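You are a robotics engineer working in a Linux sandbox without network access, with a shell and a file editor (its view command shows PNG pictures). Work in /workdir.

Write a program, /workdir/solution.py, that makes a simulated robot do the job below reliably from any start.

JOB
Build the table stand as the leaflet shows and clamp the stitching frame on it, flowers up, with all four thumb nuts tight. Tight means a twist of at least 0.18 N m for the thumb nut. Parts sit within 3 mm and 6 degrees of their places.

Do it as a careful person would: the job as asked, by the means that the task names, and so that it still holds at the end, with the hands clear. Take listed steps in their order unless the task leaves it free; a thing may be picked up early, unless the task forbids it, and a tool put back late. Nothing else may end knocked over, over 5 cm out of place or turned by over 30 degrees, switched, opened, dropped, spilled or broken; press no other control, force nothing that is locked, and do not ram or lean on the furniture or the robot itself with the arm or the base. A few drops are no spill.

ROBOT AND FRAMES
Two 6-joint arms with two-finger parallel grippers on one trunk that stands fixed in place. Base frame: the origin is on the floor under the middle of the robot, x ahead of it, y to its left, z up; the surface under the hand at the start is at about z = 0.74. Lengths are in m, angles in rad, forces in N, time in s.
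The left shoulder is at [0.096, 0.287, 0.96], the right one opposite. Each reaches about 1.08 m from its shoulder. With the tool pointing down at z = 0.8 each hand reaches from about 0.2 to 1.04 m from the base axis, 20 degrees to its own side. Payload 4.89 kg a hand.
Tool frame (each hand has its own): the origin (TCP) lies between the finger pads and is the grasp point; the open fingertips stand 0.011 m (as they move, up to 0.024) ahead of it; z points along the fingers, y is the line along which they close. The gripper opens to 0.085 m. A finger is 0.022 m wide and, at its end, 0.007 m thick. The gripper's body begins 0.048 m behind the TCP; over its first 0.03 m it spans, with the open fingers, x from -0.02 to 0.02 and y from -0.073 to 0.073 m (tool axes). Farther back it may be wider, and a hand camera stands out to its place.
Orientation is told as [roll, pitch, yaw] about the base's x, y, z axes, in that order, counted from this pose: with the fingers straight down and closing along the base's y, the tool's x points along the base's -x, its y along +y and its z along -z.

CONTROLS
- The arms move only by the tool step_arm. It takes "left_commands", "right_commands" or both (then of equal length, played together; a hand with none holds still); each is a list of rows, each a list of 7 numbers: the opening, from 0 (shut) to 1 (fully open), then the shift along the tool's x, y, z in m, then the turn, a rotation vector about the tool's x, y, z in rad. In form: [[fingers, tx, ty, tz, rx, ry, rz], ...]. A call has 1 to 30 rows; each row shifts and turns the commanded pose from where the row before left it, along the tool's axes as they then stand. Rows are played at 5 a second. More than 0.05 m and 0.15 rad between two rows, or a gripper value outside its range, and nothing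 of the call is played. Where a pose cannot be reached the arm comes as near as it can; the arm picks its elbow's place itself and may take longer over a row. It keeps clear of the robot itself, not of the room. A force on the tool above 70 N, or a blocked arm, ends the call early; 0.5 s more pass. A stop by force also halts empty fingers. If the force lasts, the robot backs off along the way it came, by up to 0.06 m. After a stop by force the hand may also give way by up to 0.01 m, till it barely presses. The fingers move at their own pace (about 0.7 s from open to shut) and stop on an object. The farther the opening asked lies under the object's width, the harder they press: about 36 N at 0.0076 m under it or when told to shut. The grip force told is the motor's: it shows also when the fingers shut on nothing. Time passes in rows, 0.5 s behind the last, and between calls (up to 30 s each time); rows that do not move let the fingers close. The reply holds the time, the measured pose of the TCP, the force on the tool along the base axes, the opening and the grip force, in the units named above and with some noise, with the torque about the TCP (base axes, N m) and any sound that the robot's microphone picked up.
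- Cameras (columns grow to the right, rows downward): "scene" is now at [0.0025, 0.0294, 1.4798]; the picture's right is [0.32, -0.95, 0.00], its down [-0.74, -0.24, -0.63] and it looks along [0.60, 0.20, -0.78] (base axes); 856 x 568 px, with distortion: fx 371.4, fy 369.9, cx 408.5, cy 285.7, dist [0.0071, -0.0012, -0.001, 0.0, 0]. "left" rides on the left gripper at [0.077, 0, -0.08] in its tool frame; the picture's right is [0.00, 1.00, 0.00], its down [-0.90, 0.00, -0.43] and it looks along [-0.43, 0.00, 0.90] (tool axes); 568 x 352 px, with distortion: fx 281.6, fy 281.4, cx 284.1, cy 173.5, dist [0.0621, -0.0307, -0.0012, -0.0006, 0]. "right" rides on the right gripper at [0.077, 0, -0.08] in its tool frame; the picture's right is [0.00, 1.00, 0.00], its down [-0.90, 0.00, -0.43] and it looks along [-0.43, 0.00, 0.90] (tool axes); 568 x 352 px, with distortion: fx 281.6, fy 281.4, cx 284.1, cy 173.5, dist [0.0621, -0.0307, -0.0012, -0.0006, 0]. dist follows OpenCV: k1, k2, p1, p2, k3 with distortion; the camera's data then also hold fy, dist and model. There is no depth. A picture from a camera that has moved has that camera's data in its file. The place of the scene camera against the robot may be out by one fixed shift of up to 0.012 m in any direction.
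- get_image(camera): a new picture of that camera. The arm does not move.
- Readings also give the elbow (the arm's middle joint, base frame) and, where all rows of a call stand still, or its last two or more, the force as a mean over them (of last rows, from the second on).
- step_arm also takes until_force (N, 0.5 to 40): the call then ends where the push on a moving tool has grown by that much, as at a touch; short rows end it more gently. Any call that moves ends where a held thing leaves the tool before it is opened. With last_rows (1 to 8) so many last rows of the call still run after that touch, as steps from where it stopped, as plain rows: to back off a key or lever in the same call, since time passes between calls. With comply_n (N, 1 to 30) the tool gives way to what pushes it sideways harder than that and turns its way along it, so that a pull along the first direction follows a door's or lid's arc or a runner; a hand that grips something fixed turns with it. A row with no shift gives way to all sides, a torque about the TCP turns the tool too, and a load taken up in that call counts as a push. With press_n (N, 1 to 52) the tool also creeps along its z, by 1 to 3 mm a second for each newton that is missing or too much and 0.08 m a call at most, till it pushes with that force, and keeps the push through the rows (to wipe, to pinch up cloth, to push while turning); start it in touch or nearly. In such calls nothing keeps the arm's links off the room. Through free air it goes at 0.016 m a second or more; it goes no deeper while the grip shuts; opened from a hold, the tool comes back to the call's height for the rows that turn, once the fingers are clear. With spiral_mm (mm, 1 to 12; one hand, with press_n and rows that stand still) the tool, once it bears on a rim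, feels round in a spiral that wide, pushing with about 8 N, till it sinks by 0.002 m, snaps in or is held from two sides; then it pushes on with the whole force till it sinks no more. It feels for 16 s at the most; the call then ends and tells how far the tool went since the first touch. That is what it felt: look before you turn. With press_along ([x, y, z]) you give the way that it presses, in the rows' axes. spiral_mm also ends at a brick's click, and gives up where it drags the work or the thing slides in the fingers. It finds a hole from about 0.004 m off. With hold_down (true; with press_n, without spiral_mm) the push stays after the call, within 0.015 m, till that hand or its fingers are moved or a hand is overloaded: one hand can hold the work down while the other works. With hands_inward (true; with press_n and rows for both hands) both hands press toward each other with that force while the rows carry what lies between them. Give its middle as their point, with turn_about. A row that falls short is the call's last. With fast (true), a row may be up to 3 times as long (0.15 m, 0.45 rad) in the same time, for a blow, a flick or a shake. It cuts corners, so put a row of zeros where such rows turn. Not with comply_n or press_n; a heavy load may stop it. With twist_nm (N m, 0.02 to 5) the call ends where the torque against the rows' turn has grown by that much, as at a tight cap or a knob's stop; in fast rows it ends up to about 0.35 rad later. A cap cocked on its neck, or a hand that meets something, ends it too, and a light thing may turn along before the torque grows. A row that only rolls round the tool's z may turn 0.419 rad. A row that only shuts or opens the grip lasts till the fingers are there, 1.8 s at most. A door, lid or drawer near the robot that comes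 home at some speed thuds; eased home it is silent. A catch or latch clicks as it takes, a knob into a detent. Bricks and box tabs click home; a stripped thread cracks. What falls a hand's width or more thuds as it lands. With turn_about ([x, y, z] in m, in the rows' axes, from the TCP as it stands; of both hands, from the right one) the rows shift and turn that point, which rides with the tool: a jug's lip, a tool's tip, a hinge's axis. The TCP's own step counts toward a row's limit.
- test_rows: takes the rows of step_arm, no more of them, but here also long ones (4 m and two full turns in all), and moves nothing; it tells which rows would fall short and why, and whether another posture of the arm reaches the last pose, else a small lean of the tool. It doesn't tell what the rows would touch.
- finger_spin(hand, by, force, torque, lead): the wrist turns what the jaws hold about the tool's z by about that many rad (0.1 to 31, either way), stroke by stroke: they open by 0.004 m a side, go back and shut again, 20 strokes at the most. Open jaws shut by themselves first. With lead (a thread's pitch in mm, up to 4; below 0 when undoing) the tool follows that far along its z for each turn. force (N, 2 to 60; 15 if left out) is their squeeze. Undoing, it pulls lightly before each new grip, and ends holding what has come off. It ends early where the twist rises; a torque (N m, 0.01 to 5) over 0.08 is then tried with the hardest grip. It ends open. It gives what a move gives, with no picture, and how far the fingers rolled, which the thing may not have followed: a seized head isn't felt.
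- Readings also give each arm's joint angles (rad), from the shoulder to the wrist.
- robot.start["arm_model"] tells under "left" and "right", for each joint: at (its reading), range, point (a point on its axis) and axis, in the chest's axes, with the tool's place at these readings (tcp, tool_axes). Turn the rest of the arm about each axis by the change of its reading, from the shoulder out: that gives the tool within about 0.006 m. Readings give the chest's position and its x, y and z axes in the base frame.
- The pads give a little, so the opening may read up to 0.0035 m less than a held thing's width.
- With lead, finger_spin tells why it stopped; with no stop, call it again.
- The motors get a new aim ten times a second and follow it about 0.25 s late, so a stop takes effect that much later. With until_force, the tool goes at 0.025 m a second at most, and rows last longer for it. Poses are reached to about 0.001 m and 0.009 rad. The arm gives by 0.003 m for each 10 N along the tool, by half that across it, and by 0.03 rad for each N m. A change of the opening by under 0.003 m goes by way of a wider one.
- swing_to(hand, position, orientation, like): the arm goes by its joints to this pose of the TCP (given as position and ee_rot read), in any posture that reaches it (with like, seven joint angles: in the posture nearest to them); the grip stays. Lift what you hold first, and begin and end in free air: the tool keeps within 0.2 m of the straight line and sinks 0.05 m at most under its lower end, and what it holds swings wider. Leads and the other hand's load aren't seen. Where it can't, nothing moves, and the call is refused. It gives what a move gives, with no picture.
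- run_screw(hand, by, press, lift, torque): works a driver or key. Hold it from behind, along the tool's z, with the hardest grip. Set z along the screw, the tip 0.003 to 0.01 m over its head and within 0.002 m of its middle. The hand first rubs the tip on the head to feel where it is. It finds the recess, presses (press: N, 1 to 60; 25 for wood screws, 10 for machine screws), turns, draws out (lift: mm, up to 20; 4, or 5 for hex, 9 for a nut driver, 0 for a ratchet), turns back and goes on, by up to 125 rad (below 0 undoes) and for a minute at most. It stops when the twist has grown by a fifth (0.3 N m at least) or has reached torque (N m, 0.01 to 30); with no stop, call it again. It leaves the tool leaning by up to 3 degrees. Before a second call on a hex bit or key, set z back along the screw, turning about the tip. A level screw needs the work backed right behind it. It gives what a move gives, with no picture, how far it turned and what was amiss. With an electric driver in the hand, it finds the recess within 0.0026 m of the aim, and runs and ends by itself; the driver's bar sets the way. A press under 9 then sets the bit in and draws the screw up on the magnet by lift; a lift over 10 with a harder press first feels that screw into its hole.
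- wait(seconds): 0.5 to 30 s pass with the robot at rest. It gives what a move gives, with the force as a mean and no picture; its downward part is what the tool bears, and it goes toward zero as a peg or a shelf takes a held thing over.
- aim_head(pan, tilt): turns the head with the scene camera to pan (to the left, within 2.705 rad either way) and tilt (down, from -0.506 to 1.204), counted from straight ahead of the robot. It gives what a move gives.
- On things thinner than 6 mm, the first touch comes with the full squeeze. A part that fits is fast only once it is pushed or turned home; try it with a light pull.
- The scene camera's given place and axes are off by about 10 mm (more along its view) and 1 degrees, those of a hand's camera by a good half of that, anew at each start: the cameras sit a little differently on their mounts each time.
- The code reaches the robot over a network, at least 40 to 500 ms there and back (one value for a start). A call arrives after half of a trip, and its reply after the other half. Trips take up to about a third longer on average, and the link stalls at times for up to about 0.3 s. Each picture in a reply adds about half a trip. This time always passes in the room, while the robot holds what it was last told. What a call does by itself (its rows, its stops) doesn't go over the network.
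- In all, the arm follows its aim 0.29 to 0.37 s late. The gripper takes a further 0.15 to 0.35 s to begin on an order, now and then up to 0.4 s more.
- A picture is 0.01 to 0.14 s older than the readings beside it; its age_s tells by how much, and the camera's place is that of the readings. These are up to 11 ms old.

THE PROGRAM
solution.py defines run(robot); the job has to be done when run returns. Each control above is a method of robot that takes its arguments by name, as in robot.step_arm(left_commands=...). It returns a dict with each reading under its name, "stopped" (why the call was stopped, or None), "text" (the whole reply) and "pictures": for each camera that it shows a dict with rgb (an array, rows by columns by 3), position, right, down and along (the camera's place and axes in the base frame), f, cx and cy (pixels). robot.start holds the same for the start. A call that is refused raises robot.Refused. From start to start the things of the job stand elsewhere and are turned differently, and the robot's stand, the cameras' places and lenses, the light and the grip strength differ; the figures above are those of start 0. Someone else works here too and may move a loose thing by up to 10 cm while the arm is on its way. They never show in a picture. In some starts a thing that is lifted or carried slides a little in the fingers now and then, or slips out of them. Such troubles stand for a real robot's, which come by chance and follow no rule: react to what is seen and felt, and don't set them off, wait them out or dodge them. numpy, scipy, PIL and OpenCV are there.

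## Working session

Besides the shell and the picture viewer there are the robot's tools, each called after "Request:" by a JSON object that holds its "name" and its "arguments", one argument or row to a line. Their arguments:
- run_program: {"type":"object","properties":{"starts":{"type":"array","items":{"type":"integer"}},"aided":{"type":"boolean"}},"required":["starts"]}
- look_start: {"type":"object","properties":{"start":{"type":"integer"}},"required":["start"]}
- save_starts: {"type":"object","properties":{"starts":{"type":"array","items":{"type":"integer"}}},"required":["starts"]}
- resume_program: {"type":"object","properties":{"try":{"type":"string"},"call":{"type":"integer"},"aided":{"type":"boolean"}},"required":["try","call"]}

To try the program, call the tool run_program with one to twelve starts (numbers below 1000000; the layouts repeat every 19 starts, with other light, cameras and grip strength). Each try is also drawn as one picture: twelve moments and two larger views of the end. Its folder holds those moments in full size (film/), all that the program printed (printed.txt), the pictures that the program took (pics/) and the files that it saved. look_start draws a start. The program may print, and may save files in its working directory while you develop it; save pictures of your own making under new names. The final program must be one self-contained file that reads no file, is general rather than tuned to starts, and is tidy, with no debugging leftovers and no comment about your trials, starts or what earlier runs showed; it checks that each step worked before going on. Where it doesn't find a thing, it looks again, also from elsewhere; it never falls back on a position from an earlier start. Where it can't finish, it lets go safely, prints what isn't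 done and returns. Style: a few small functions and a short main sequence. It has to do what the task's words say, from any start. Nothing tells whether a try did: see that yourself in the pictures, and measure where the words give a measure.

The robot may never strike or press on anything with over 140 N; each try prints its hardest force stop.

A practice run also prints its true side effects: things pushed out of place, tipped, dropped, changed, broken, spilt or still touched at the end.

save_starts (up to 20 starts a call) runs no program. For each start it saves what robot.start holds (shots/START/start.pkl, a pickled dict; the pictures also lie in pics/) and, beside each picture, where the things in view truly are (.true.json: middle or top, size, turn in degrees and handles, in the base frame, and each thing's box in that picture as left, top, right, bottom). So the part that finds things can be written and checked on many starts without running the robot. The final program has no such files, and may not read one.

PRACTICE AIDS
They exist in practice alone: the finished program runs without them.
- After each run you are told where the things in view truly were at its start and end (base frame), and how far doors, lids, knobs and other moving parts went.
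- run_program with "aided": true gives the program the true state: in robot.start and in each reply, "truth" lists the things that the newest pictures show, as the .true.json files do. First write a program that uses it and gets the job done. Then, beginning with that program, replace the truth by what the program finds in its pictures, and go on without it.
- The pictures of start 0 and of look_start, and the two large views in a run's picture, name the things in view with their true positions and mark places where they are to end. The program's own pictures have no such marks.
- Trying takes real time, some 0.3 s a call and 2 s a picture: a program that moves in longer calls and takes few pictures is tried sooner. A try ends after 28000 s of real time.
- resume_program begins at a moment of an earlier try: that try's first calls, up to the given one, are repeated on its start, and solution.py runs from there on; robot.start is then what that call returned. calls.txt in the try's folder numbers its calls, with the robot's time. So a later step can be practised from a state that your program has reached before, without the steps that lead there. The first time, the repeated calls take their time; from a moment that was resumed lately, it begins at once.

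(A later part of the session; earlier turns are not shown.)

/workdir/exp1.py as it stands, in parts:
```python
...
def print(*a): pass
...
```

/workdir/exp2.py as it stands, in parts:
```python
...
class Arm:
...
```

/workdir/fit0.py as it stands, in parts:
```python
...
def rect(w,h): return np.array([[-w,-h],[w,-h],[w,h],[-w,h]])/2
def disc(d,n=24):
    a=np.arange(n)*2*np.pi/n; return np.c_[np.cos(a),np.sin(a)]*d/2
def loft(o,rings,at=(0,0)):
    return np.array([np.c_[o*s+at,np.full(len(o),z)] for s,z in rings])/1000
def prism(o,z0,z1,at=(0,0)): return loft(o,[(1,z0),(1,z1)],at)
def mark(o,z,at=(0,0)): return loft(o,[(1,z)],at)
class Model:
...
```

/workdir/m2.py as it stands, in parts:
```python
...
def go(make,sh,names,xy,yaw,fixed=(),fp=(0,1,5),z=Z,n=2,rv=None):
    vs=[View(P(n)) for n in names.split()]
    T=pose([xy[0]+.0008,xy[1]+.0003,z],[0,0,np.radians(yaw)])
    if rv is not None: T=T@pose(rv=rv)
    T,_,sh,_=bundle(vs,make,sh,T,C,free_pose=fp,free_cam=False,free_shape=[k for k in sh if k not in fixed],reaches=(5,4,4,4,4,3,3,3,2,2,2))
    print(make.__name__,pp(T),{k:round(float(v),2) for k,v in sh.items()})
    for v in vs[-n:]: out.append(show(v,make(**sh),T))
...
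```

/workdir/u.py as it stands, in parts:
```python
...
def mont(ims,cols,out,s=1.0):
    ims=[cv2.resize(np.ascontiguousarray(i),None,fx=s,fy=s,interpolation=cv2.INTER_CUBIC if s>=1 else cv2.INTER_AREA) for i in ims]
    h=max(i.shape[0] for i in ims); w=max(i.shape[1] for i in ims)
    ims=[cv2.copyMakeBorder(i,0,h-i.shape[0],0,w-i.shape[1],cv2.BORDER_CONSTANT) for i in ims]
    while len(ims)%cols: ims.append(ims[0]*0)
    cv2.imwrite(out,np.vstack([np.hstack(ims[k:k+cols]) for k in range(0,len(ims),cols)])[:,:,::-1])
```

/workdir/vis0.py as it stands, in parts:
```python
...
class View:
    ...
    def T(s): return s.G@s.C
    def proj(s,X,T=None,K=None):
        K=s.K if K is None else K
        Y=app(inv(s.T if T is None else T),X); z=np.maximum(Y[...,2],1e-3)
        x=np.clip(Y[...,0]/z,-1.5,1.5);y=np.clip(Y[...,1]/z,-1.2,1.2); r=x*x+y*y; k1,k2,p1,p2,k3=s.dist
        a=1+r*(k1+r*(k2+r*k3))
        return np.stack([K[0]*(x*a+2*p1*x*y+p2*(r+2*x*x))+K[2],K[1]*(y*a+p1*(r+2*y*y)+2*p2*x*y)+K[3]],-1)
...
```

View /workdir/v/a.png

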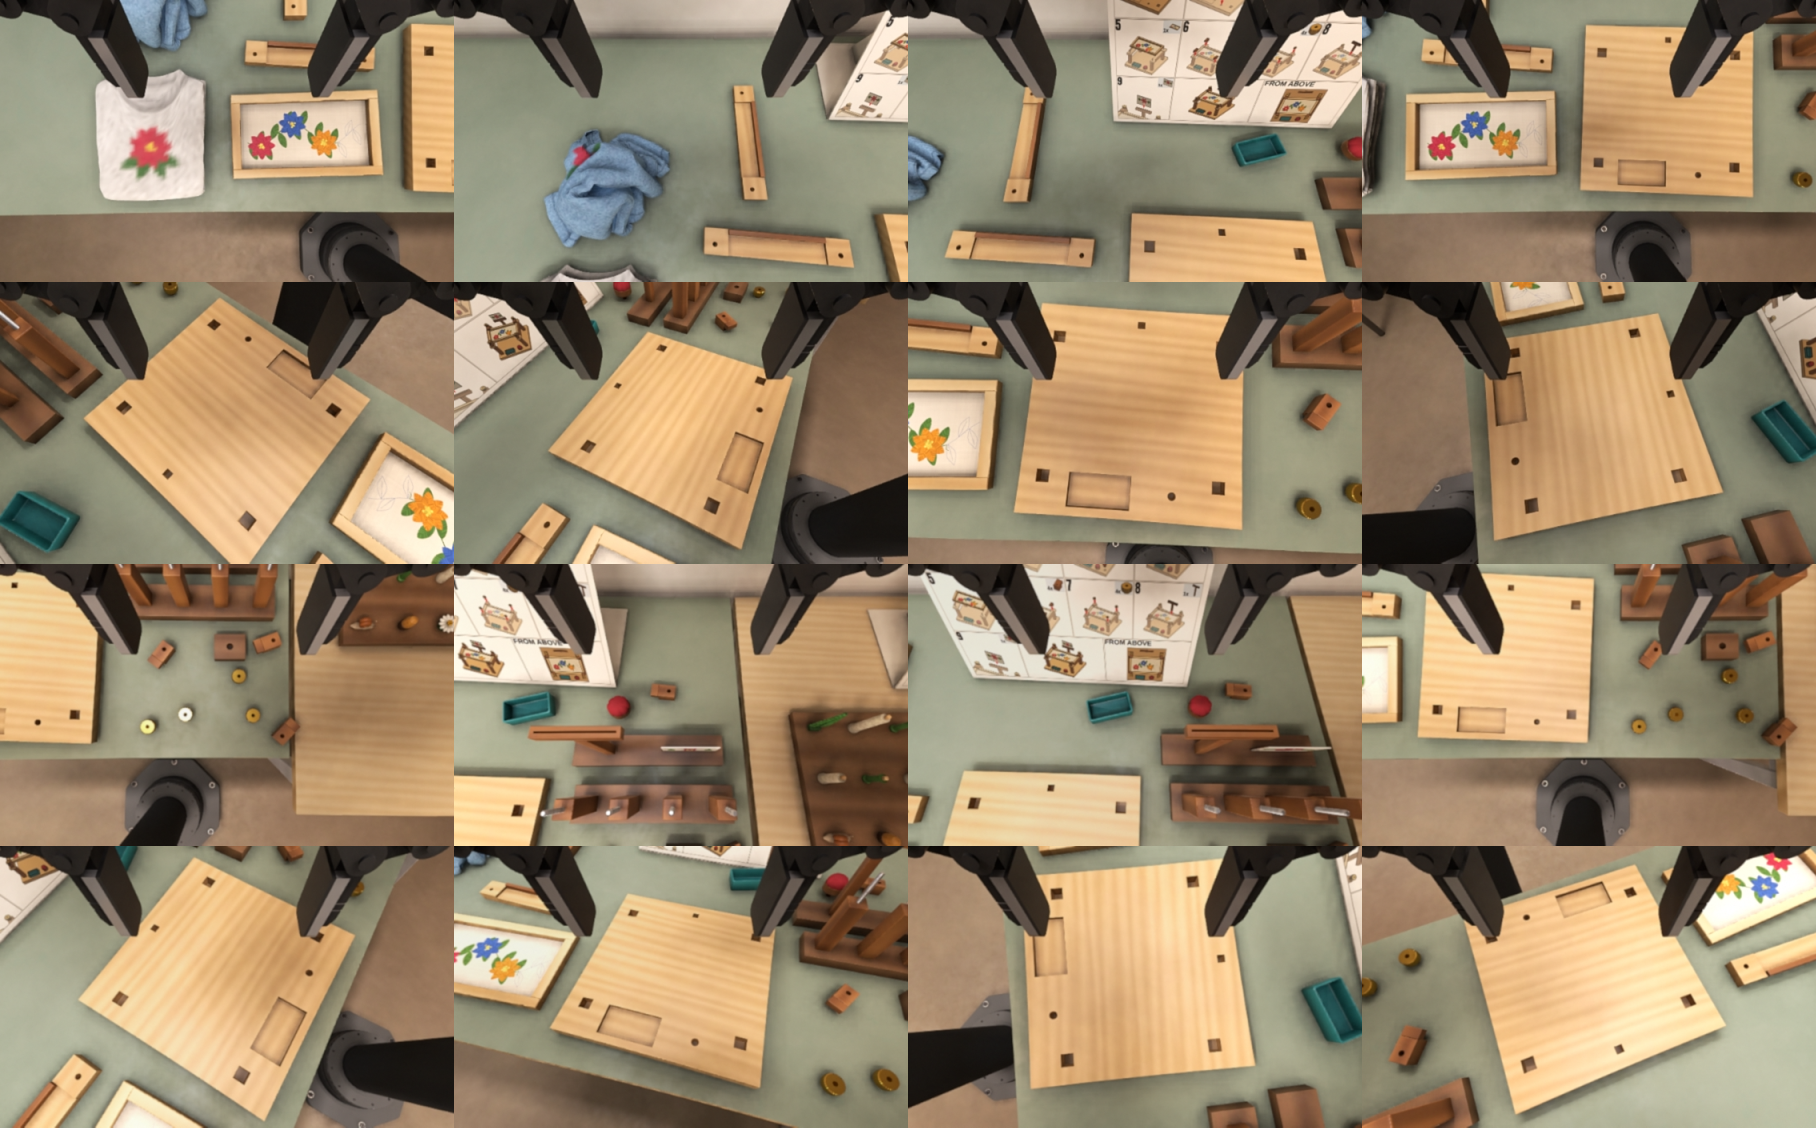

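```bash
cd /workdir
cat > c1.py <<'EOF'
from fit0 import *
import json
np.set_printoptions(precision=2,suppress=True,linewidth=200)
pts=[]
for f in sorted(glob.glob('runs/007*/survey.pkl')):
    o,s=pickle.load(open(f,'rb'))
    for side in ('left','right'):
        L=[]
        for t,a,p,_ in o:
            if a!=side: continue
            im=np.log(cv2.GaussianBlur(p['rgb'].astype(np.float32),(0,0),1)+4)[::3,::3].reshape(-1,3); im=im[im[:,1]>np.log(60)]
            ch=im[:,[0,2]]-im[:,[1]]; k=ch[:,0]<np.percentile(ch[:,0],25)
            L.append(np.r_[np.median(ch[k],0),np.exp(np.median(im[k,1]))/100])
        print(f[5:16],side,np.array(L).T.tolist().__len__() and ' | '.join(str(x) for x in np.array(L).T))
EOF
python3 c1.py
cat > c2.py <<'EOF'
from fit0 import *
import json
from collections import defaultdict
np.set_printoptions(precision=2,suppress=True,linewidth=200)
D=defaultdict(list)
for i in range(19):
    s=pickle.load(open(f'shots/{i}/start.pkl','rb'))
    for c in ('left','right'):
        v=View(s['pictures'][c]); im=np.log(cv2.GaussianBlur(v.rgb.astype(np.float32),(0,0),1)+4)
        q=im[::3,::3].reshape(-1,3); q=q[q[:,1]>np.log(60)]; ch=q[:,[0,2]]-q[:,[1]]; k=ch[:,0]<np.percentile(ch[:,0],15)
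        ref=np.median(q[k],0); D['table'].append(np.r_[ref[[0,2]]-ref[1],0])
        for t in json.load(open(f'shots/{i}/pics/000_{c}.true.json'))['things']:
            X=np.array(t['centre']); X[2]=t['foot_top_z'][1] if t['name'] not in('stand leg','chart post','stitch chart card') else X[2]
            u=v.proj(X[None])[0].round().astype(int)
            if not(5<u[0]<563 and 5<u[1]<200): continue
            p=np.median(im[u[1]-2:u[1]+3,u[0]-2:u[0]+3].reshape(-1,3),0)-ref
            D[t['name']].append([p[0]-p[1],p[2]-p[1],p[1]])
for k,v in D.items(): print(k,len(v),*np.percentile(v,[5,25,50,75,95],0).T)
EOF
python3 c2.py
```

```text
007_start1/ left [-0.04 -0.05 -0.04 -0.03 -0.02 -0.03 -0.03 -0.02] | [-0.2  -0.19 -0.2  -0.2  -0.21 -0.2  -0.21 -0.2 ] | [1.31 1.4  1.44 1.21 1.18 1.37 1.15 1.08]
007_start1/ right [-0.02 -0.02 -0.02 -0.03 -0.04 -0.04 -0.03 -0.04] | [-0.19 -0.18 -0.19 -0.19 -0.19 -0.2  -0.2  -0.2 ] | [1.37 1.36 1.47 1.55 1.74 1.7  1.45 1.91]
007_start13 left [-0.08 -0.1  -0.08 -0.06 -0.07 -0.07 -0.07 -0.07] | [-0.1  -0.1  -0.1  -0.13 -0.12 -0.1  -0.12 -0.12] | [1.55 1.6  1.93 1.61 1.7  1.8  1.7  1.7 ]
007_start13 right [-0.03 -0.04 -0.04 -0.04 -0.05 -0.05 -0.05 -0.06] | [-0.16 -0.16 -0.15 -0.15 -0.13 -0.15 -0.15 -0.14] | [1.65 1.63 1.58 1.69 1.95 1.76 1.65 1.81]
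007_start3/ left [-0.07 -0.09 -0.07 -0.06 -0.06 -0.07 -0.07 -0.06] | [-0.06 -0.05 -0.07 -0.08 -0.07 -0.07 -0.08 -0.08] | [1.71 1.61 1.61 1.46 1.38 1.61 1.46 1.54]
007_start3/ right [-0.04 -0.05 -0.05 -0.05 -0.06 -0.07 -0.06 -0.07] | [-0.09 -0.09 -0.08 -0.08 -0.07 -0.07 -0.08 -0.07] | [1.63 1.36 1.4  1.64 1.91 1.69 1.57 1.62]
007_start8/ left [-0.03 -0.04 -0.03 -0.01 -0.01 -0.01  0.   -0.  ] | [-0.14 -0.14 -0.15 -0.16 -0.17 -0.16 -0.18 -0.18] | [1.62 1.48 1.5  1.49 1.42 1.41 1.48 1.28]
007_start8/ right [ 0.03  0.01 -0.01  0.02 -0.01 -0.   -0.   -0.01] | [-0.18 -0.17 -0.15 -0.19 -0.14 -0.17 -0.17 -0.14] | [1.45 1.52 1.7  1.5  1.72 1.58 1.6  1.97]
table 38 [-0.12 -0.07 -0.04 -0.01  0.04] [-0.22 -0.19 -0.16 -0.12 -0.06] [0. 0. 0. 0. 0.]
stand board 19 [0.22 0.25 0.28 0.3  0.33] [-0.26 -0.22 -0.21 -0.2  -0.17] [-0.08  0.01  0.17  0.23  0.36]
side bar 17 [0.24 0.29 0.3  0.31 0.45] [-0.27 -0.24 -0.23 -0.21 -0.18] [-0.47  0.    0.04  0.12  0.21]
stitching frame 10 [-0.3  -0.24 -0.18  0.05  0.11] [-0.02  0.08  0.3   0.61  0.68] [-0.27 -0.24 -0.06  0.33  0.36]
stand leg 58 [0.39 0.45 0.49 0.55 0.6 ] [-0.48 -0.42 -0.38 -0.25 -0.12] [-1.45 -1.05 -0.58 -0.38 -0.18]
toe clamp 43 [0.37 0.4  0.42 0.49 0.55] [-0.36 -0.31 -0.24 -0.18 -0.12] [-0.6  -0.4  -0.23 -0.12  0.  ]
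needle dish 20 [-0.76 -0.58 -0.42 -0.33 -0.24] [0.14 0.15 0.17 0.19 0.2 ] [-0.65 -0.39 -0.25 -0.18  0.02]
pincushion 8 [0.49 0.98 1.18 1.19 1.2 ] [-0.26  0.11  0.24  0.28  0.28] [-1.11 -0.89 -0.8  -0.66 -0.29]
stitch chart card 8 [0.63 0.76 0.81 0.83 0.88] [-0.1  -0.02  0.02  0.07  0.17] [-1.04 -0.86 -0.69 -0.67 -0.54]
chart post 4 [0.51 0.53 0.55 0.56 0.58] [-0.48 -0.44 -0.42 -0.4  -0.36] [-1.03 -0.95 -0.86 -0.76 -0.63]
```

```bash
cd /workdir
sed -n '1,10p' m2.py > m3.py; cat >> m3.py <<'EOF'
def rack(W,L,h,s,ox):
    return Model([prism(rect(W,L),0,h,(ox,0))]+[prism(rect(23.4,23.4),20,110,(k*s,0)) for k in(-1.5,-.5,.5,1.5)]+[prism(disc(5.8,12),110,153,(k*s,0)) for k in(-1.5,-.5,.5,1.5)],[],0.004)
go(rack,dict(W=250,L=50,h=20,s=66.6,ox=0),'legs1 legs2 legs0 post1 post0',(.6942,-.057),-93.3,n=3)
def prack(W,L,h,ox):
    return Model([prism(rect(W,L),0,h,(ox,0)),prism(rect(15.4,15.4),20,146),prism(rect(101.5,14),146,162)],[],0.004)
go(prack,dict(W=236,L=50,h=20,ox=67),'legs1 legs2 legs0 post1 post0',(.781,.015),-90,n=3)
v=View(P('legs1'));v.C=C;q=v.hit([[567-417,351-201]],Z+.022)[0];print(q)
def holder(W,L,h,d): return Model([prism(rect(W,L),0,h)],[mark(disc(d,12),h)])
go(holder,dict(W=54,L=44,h=22,d=11),'legs2 legs0 dish0 legs1',q[:2]-[.0008,.0003],-90,n=2)
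def ro(W,L,r): return np.concatenate([np.array([sx*(W/2-r),sy*(L/2-r)])+r*np.c_[np.cos(a0+np.array([0,.785,1.571])),np.sin(a0+np.array([0,.785,1.571]))] for sx,sy,a0 in((1,1,0),(-1,1,1.571),(-1,-1,3.142),(1,-1,4.712))])
def dish(W,L,h,t,s): return Model([loft(rect(W,L),[(s/100,0),(1,h)])],[mark(rect(W-2*t,L-2*t),h)])
go(dish,dict(W=80,L=42,h=24,t=3,s=97),'legs1 legs2 dish2 dish0 dish1',(.53,-.08),158,n=2,fixed=('h',))
def card(W,H): return Model([prism(rect(W,1.6),12.5,H)])
go(card,dict(W=90,H=65),'legs0 legs1 legs2 post0 card',(.779,-.12),-90,z=Z+.008,fp=(0,1,3,5),n=1)
v=View(P('leaf0','runs/002_start0/'));v.C=C
f=lambda x,y:[567-x/1.6,351-(y-1126)/1.6]
print(v.hit([f(158,1553),f(634,1527)],Z))
for uv in (f(165,1219),f(607,1217)):
    d=v.ray([uv])[0]; o=v.T[:3,3]; print([np.round(o+d*t,3) for t in (.40,.42,.44,.46)])
mont(out,4,'v/a.png',0.8)
EOF
python3 m3.py
```

```text
n [574 610 648 449 581] med [0.36, 0.46, 0.44, 0.38, 0.52]
rack (array([695.28, -56.91, 739.1 ]), array([ -0.  ,  -0.  , -93.13])) {'W': 255.73, 'L': 55.15, 'h': 19.78, 's': 66.46, 'ox': 0.22}
n [289 349 278 269 328] med [0.29, 0.19, 0.36, 0.32, 0.26]
prack (array([781.8 ,  15.46, 739.1 ]), array([  0.  ,   0.  , -89.98])) {'W': 250.05, 'L': 51.54, 'h': 20.25, 'ox': 67.75}
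[ 0.6150935  -0.10674636  0.7611    ]
n [204  95  28 204] med [0.18, 0.36, 0.12, 0.22]
holder (array([ 617.  , -110.05,  739.1 ]), array([ -0.  ,  -0.  , -90.05])) {'W': 55.65, 'L': 43.9, 'h': 19.67, 'd': 11.7}
n [292 322 251 254 230] med [0.49, 0.34, 0.47, 0.28, 0.67]
dish (array([530.83, -79.55, 739.1 ]), array([  0.  ,   0.  , 157.93])) {'W': 78.98, 'L': 40.67, 'h': 24.0, 't': 2.28, 's': 97.0}
n [191 209 216 216 216] med [0.37, 0.42, 0.51, 0.43, 0.34]
card (array([ 781.09, -120.22,  747.1 ]), array([  1.48,  -1.48, -90.13])) {'W': 90.43, 'H': 65.21}
[[0.90038859 0.52128442 0.7391    ]
 [0.92945245 0.09354275 0.7391    ]]
[array([1.014, 0.511, 1.007]), array([1.035, 0.523, 1.007]), array([1.057, 0.536, 1.006]), array([1.079, 0.548, 1.006])]
[array([1.016, 0.126, 1.006]), array([1.037, 0.119, 1.006]), array([1.059, 0.112, 1.005]), array([1.081, 0.106, 1.005])]
```

View /workdir/v/a.png

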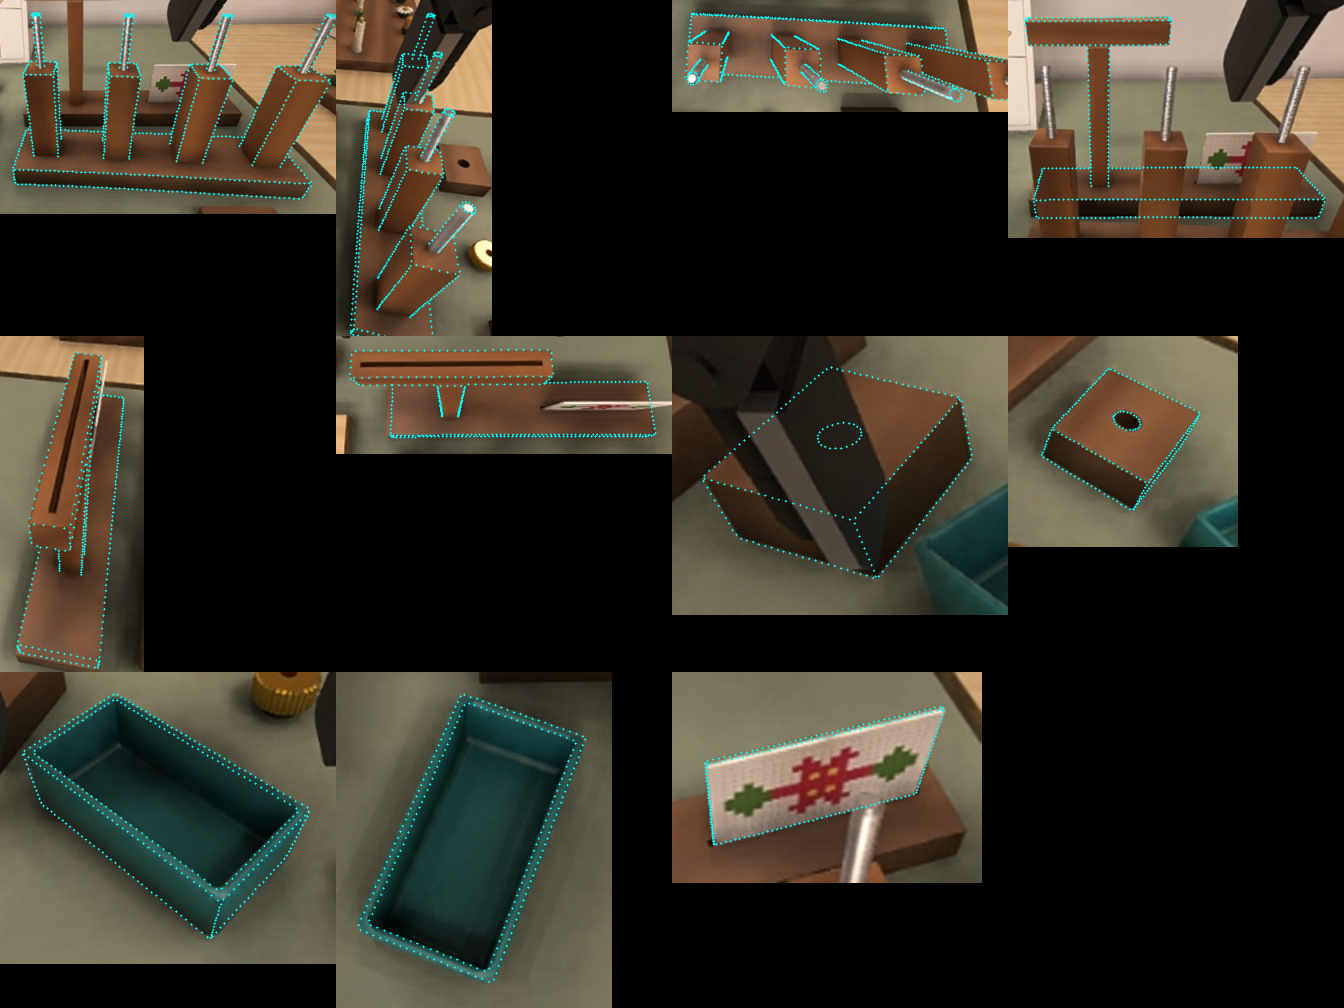

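```bash
cd /workdir; ls -la; ls src runs shots; wc -l src/* *.py
```

```text
total 108
drwxr-xr-x  9 agent agent 4096 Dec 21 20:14 .
drwxr-xr-x 22 root  root  4096 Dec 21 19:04 ..
-rw-r--r--  1 agent agent  278 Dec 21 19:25 C0.pkl
drwxr-xr-x  2 agent agent 4096 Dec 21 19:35 __pycache__
-rw-r--r--  1 agent agent 1653 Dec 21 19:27 base.py
-rw-r--r--  1 agent agent  680 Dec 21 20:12 c1.py
-rw-r--r--  1 agent agent 1088 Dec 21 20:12 c2.py
-rw-r--r--  1 agent agent 5335 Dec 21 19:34 exp1.py
-rw-r--r--  1 agent agent 3143 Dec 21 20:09 exp2.py
-rw-r--r--  1 agent agent 5789 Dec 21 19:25 fit0.py
-rw-r--r--  1 agent agent 1046 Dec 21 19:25 m1.py
-rw-r--r--  1 agent agent 2627 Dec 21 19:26 m2.py
-rw-r--r--  1 agent agent 2188 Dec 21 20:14 m3.py
-rw-r--r--  1 agent agent 1161 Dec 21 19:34 mods0.py
drwxr-xr-x  2 agent agent 4096 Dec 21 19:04 pics
drwxr-xr-x 11 agent agent 4096 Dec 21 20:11 runs
drwxr-xr-x 21 agent agent 4096 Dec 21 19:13 shots
-rw-r--r--  1 agent agent 4327 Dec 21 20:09 solution.py
drwxr-xr-x  2 agent agent 4096 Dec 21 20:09 src
drwxr-xr-x  3 agent agent 4096 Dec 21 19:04 start0
-rw-r--r--  1 agent agent  611 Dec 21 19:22 u.py
drwxr-xr-x  2 agent agent 4096 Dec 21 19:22 v
-rw-r--r--  1 agent agent 2344 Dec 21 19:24 vis0.py
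runs:
002_start0
003_start0
004_start0
005_start0
006_start0
007_start1
007_start13
007_start3
007_start8

shots:
0
1
10
11
12
13
14
15
16
17
18
2
3
4
5
6
7
8
9

src:
a_geometry.py
   53 src/a_geometry.py
   33 base.py
   14 c1.py
   18 c2.py
   91 exp1.py
   53 exp2.py
  101 fit0.py
   13 m1.py
   36 m2.py
   30 m3.py
   14 mods0.py
  106 solution.py
    8 u.py
   45 vis0.py
  615 total
```

```bash
cd /workdir; cat src/a_geometry.py; cat exp2.py
```

```text
import itertools

import cv2
import numpy as np
from scipy.spatial.transform import Rotation

inv, norm = np.linalg.inv, np.linalg.norm
UP = np.array([0.0, 0.0, 1.0])
TABLE = 0.74


# ---------------------------------------------------------------- poses

def pose(place=(0, 0, 0), turn=(0, 0, 0)):
    """4 x 4 matrix of a place (m) and a rotation vector (rad)."""
    T = np.eye(4)
    T[:3, :3], T[:3, 3] = Rotation.from_rotvec(turn).as_matrix(), place
    return T


def mm(x=0, y=0, z=0, yaw=0):
    """Pose from millimetres and degrees about z."""
    return pose(np.array([x, y, z]) / 1000, UP * np.radians(yaw))


def turn_of(T):
    return Rotation.from_matrix(T[:3, :3]).as_rotvec()


def carry(T, points):
    """Points carried by one pose or by a stack of poses."""
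    return points @ np.swapaxes(T[..., :3, :3], -1, -2) + T[..., None, :3, 3]


def shifted(T, by):
    T = T.copy()
    T[:3, 3] += by
    return T


def unit(v):
    return v / (norm(v, axis=-1, keepdims=True) + 1e-12)


def wrap(angle):
    return (angle + np.pi) % (2 * np.pi) - np.pi


def level(heading):
    return np.array([np.cos(heading), np.sin(heading), 0.0])


DOWN = pose(turn=(0, np.pi, 0))
import pickle
def frame_of(pic):
    T=np.eye(4); T[:3,:3]=Rotation.from_matrix(np.array([pic['right'],pic['down'],pic['along']]).T).as_matrix(); T[:3,3]=pic['position']; return T
class Arm:
    def __init__(s,robot,side):
        s.robot,s.side,s.sign=robot,side,1 if side=='left' else -1
        s.foot=np.add(robot.start['chest position'],robot.start['arm_model'][side]['point'][0])
        s.note(robot.start); s.aim=s.tool; s.opening=0.085
        s.mount=inv(s.tool)@frame_of(robot.start['pictures'][side])
    def note(s,r):
        s.tool=pose(r[s.side+'_position'],Rotation.from_euler('xyz',r[s.side+'_ee_rot']).as_rotvec())@DOWN
    def wrist(s,T):
        z=T[:3,2]; w=T[:3,3]-0.242*z-s.foot
        az=np.arctan2(w[1],w[0])+s.sign*np.arcsin(0.134/max(norm(w[:2]),0.14))
        n=level(az+np.pi/2); out=unit(np.cross(z,n))
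        return 0.817-norm(w-0.1*out+s.sign*0.134*n), np.arctan2(-T[:3,0]@np.cross(out,z),-T[:3,0]@out), az
    def coords(s,T):
        axis=np.cross(-UP,T[:3,2]); lean=unit(axis)*np.arctan2(norm(axis),-T[2,2])
        yaw=turn_of(pose(turn=-lean)@T@DOWN)[2]; _,roll,az=s.wrist(T)
        return np.r_[T[:3,3],lean[:2],az+roll+wrap(yaw-az-roll)]
    def go(s,T):
        a,b=s.coords(s.aim),s.coords(T)
        n=int(max(norm((b-a)[:3])/0.048,(norm((b-a)[3:5])**2+(b-a)[5]**2)**.5/0.13))+1
        rows=[]
        for c in np.linspace(a,b,n+1)[1:]:
            N=pose(c[:3],(*c[3:5],0))@pose(turn=UP*c[5])@DOWN; d=inv(s.aim)@N; s.aim=N
            rows.append([s.opening/0.085,*d[:3,3].tolist(),*turn_of(d).tolist()])
        rows.append([s.opening/0.085]+[0]*6)
        for k in range(0,len(rows),30):
            r=s.robot.step_arm(**{s.side+'_commands':rows[k:k+30]}); s.note(r)
        e=norm(s.tool[:3,3]-T[:3,3])
        if e>0.004 or r['stopped']: print(s.side,'miss',e,s.wrist(T),r['stopped'])
    def eye(s,eye,target,heading):
        along=unit(np.subtract(target,eye)); right=unit(np.cross(level(heading),along))
        T=np.eye(4); T[:3,:3]=np.array([right,np.cross(along,right),along]).T; T[:3,3]=eye
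        return T@inv(s.mount)
def run(robot):
    L,R=Arm(robot,'left'),Arm(robot,'right'); out=[]
    def snap(A,tag):
        r=robot.get_image(camera=A.side); out.append((tag,A.side,r['pictures'][A.side],r.get('truth')))
    park=lambda A: A.go(pose((0.36,A.sign*0.66,1.08))@DOWN)
    B=np.array([t for t in robot.start['truth'] if t['name']=='stand board'][0]['centre'])
    for A,O,spots in ((L,R,[(0.47,0.58,.02),(0.68,0.58,.15),(0.68,0.25,.15),(0.47,0.25,.02)]),(R,L,[(0.45,-0.25,.02),(0.68,-0.25,.15),(0.68,-0.02,.15),(0.45,-0.02,.02)])):
        park(O)
        for x,y,d in spots:
            A.go(A.eye((x,y,1.15),(x+d,y,TABLE),0)); snap(A,'survey')
        toward=unit((A.foot-B)*[1,1,0]); az=np.arctan2(-toward[1],-toward[0])
        for h,back in ((-1.9,0.12),(-0.6,0.2),(0.6,0.06),(1.9,0.12)):
            for k in np.arange(0,0.4,0.02):
                T=A.eye(B+toward*k-back*level(az+h)+UP*0.31,B+toward*k*0.3-0.02*level(az+h),az+h)
                if A.wrist(T)[0]>0.02: break
            A.go(T); snap(A,'calib')
    pickle.dump((out,robot.start),open('survey.pkl','wb'))
```

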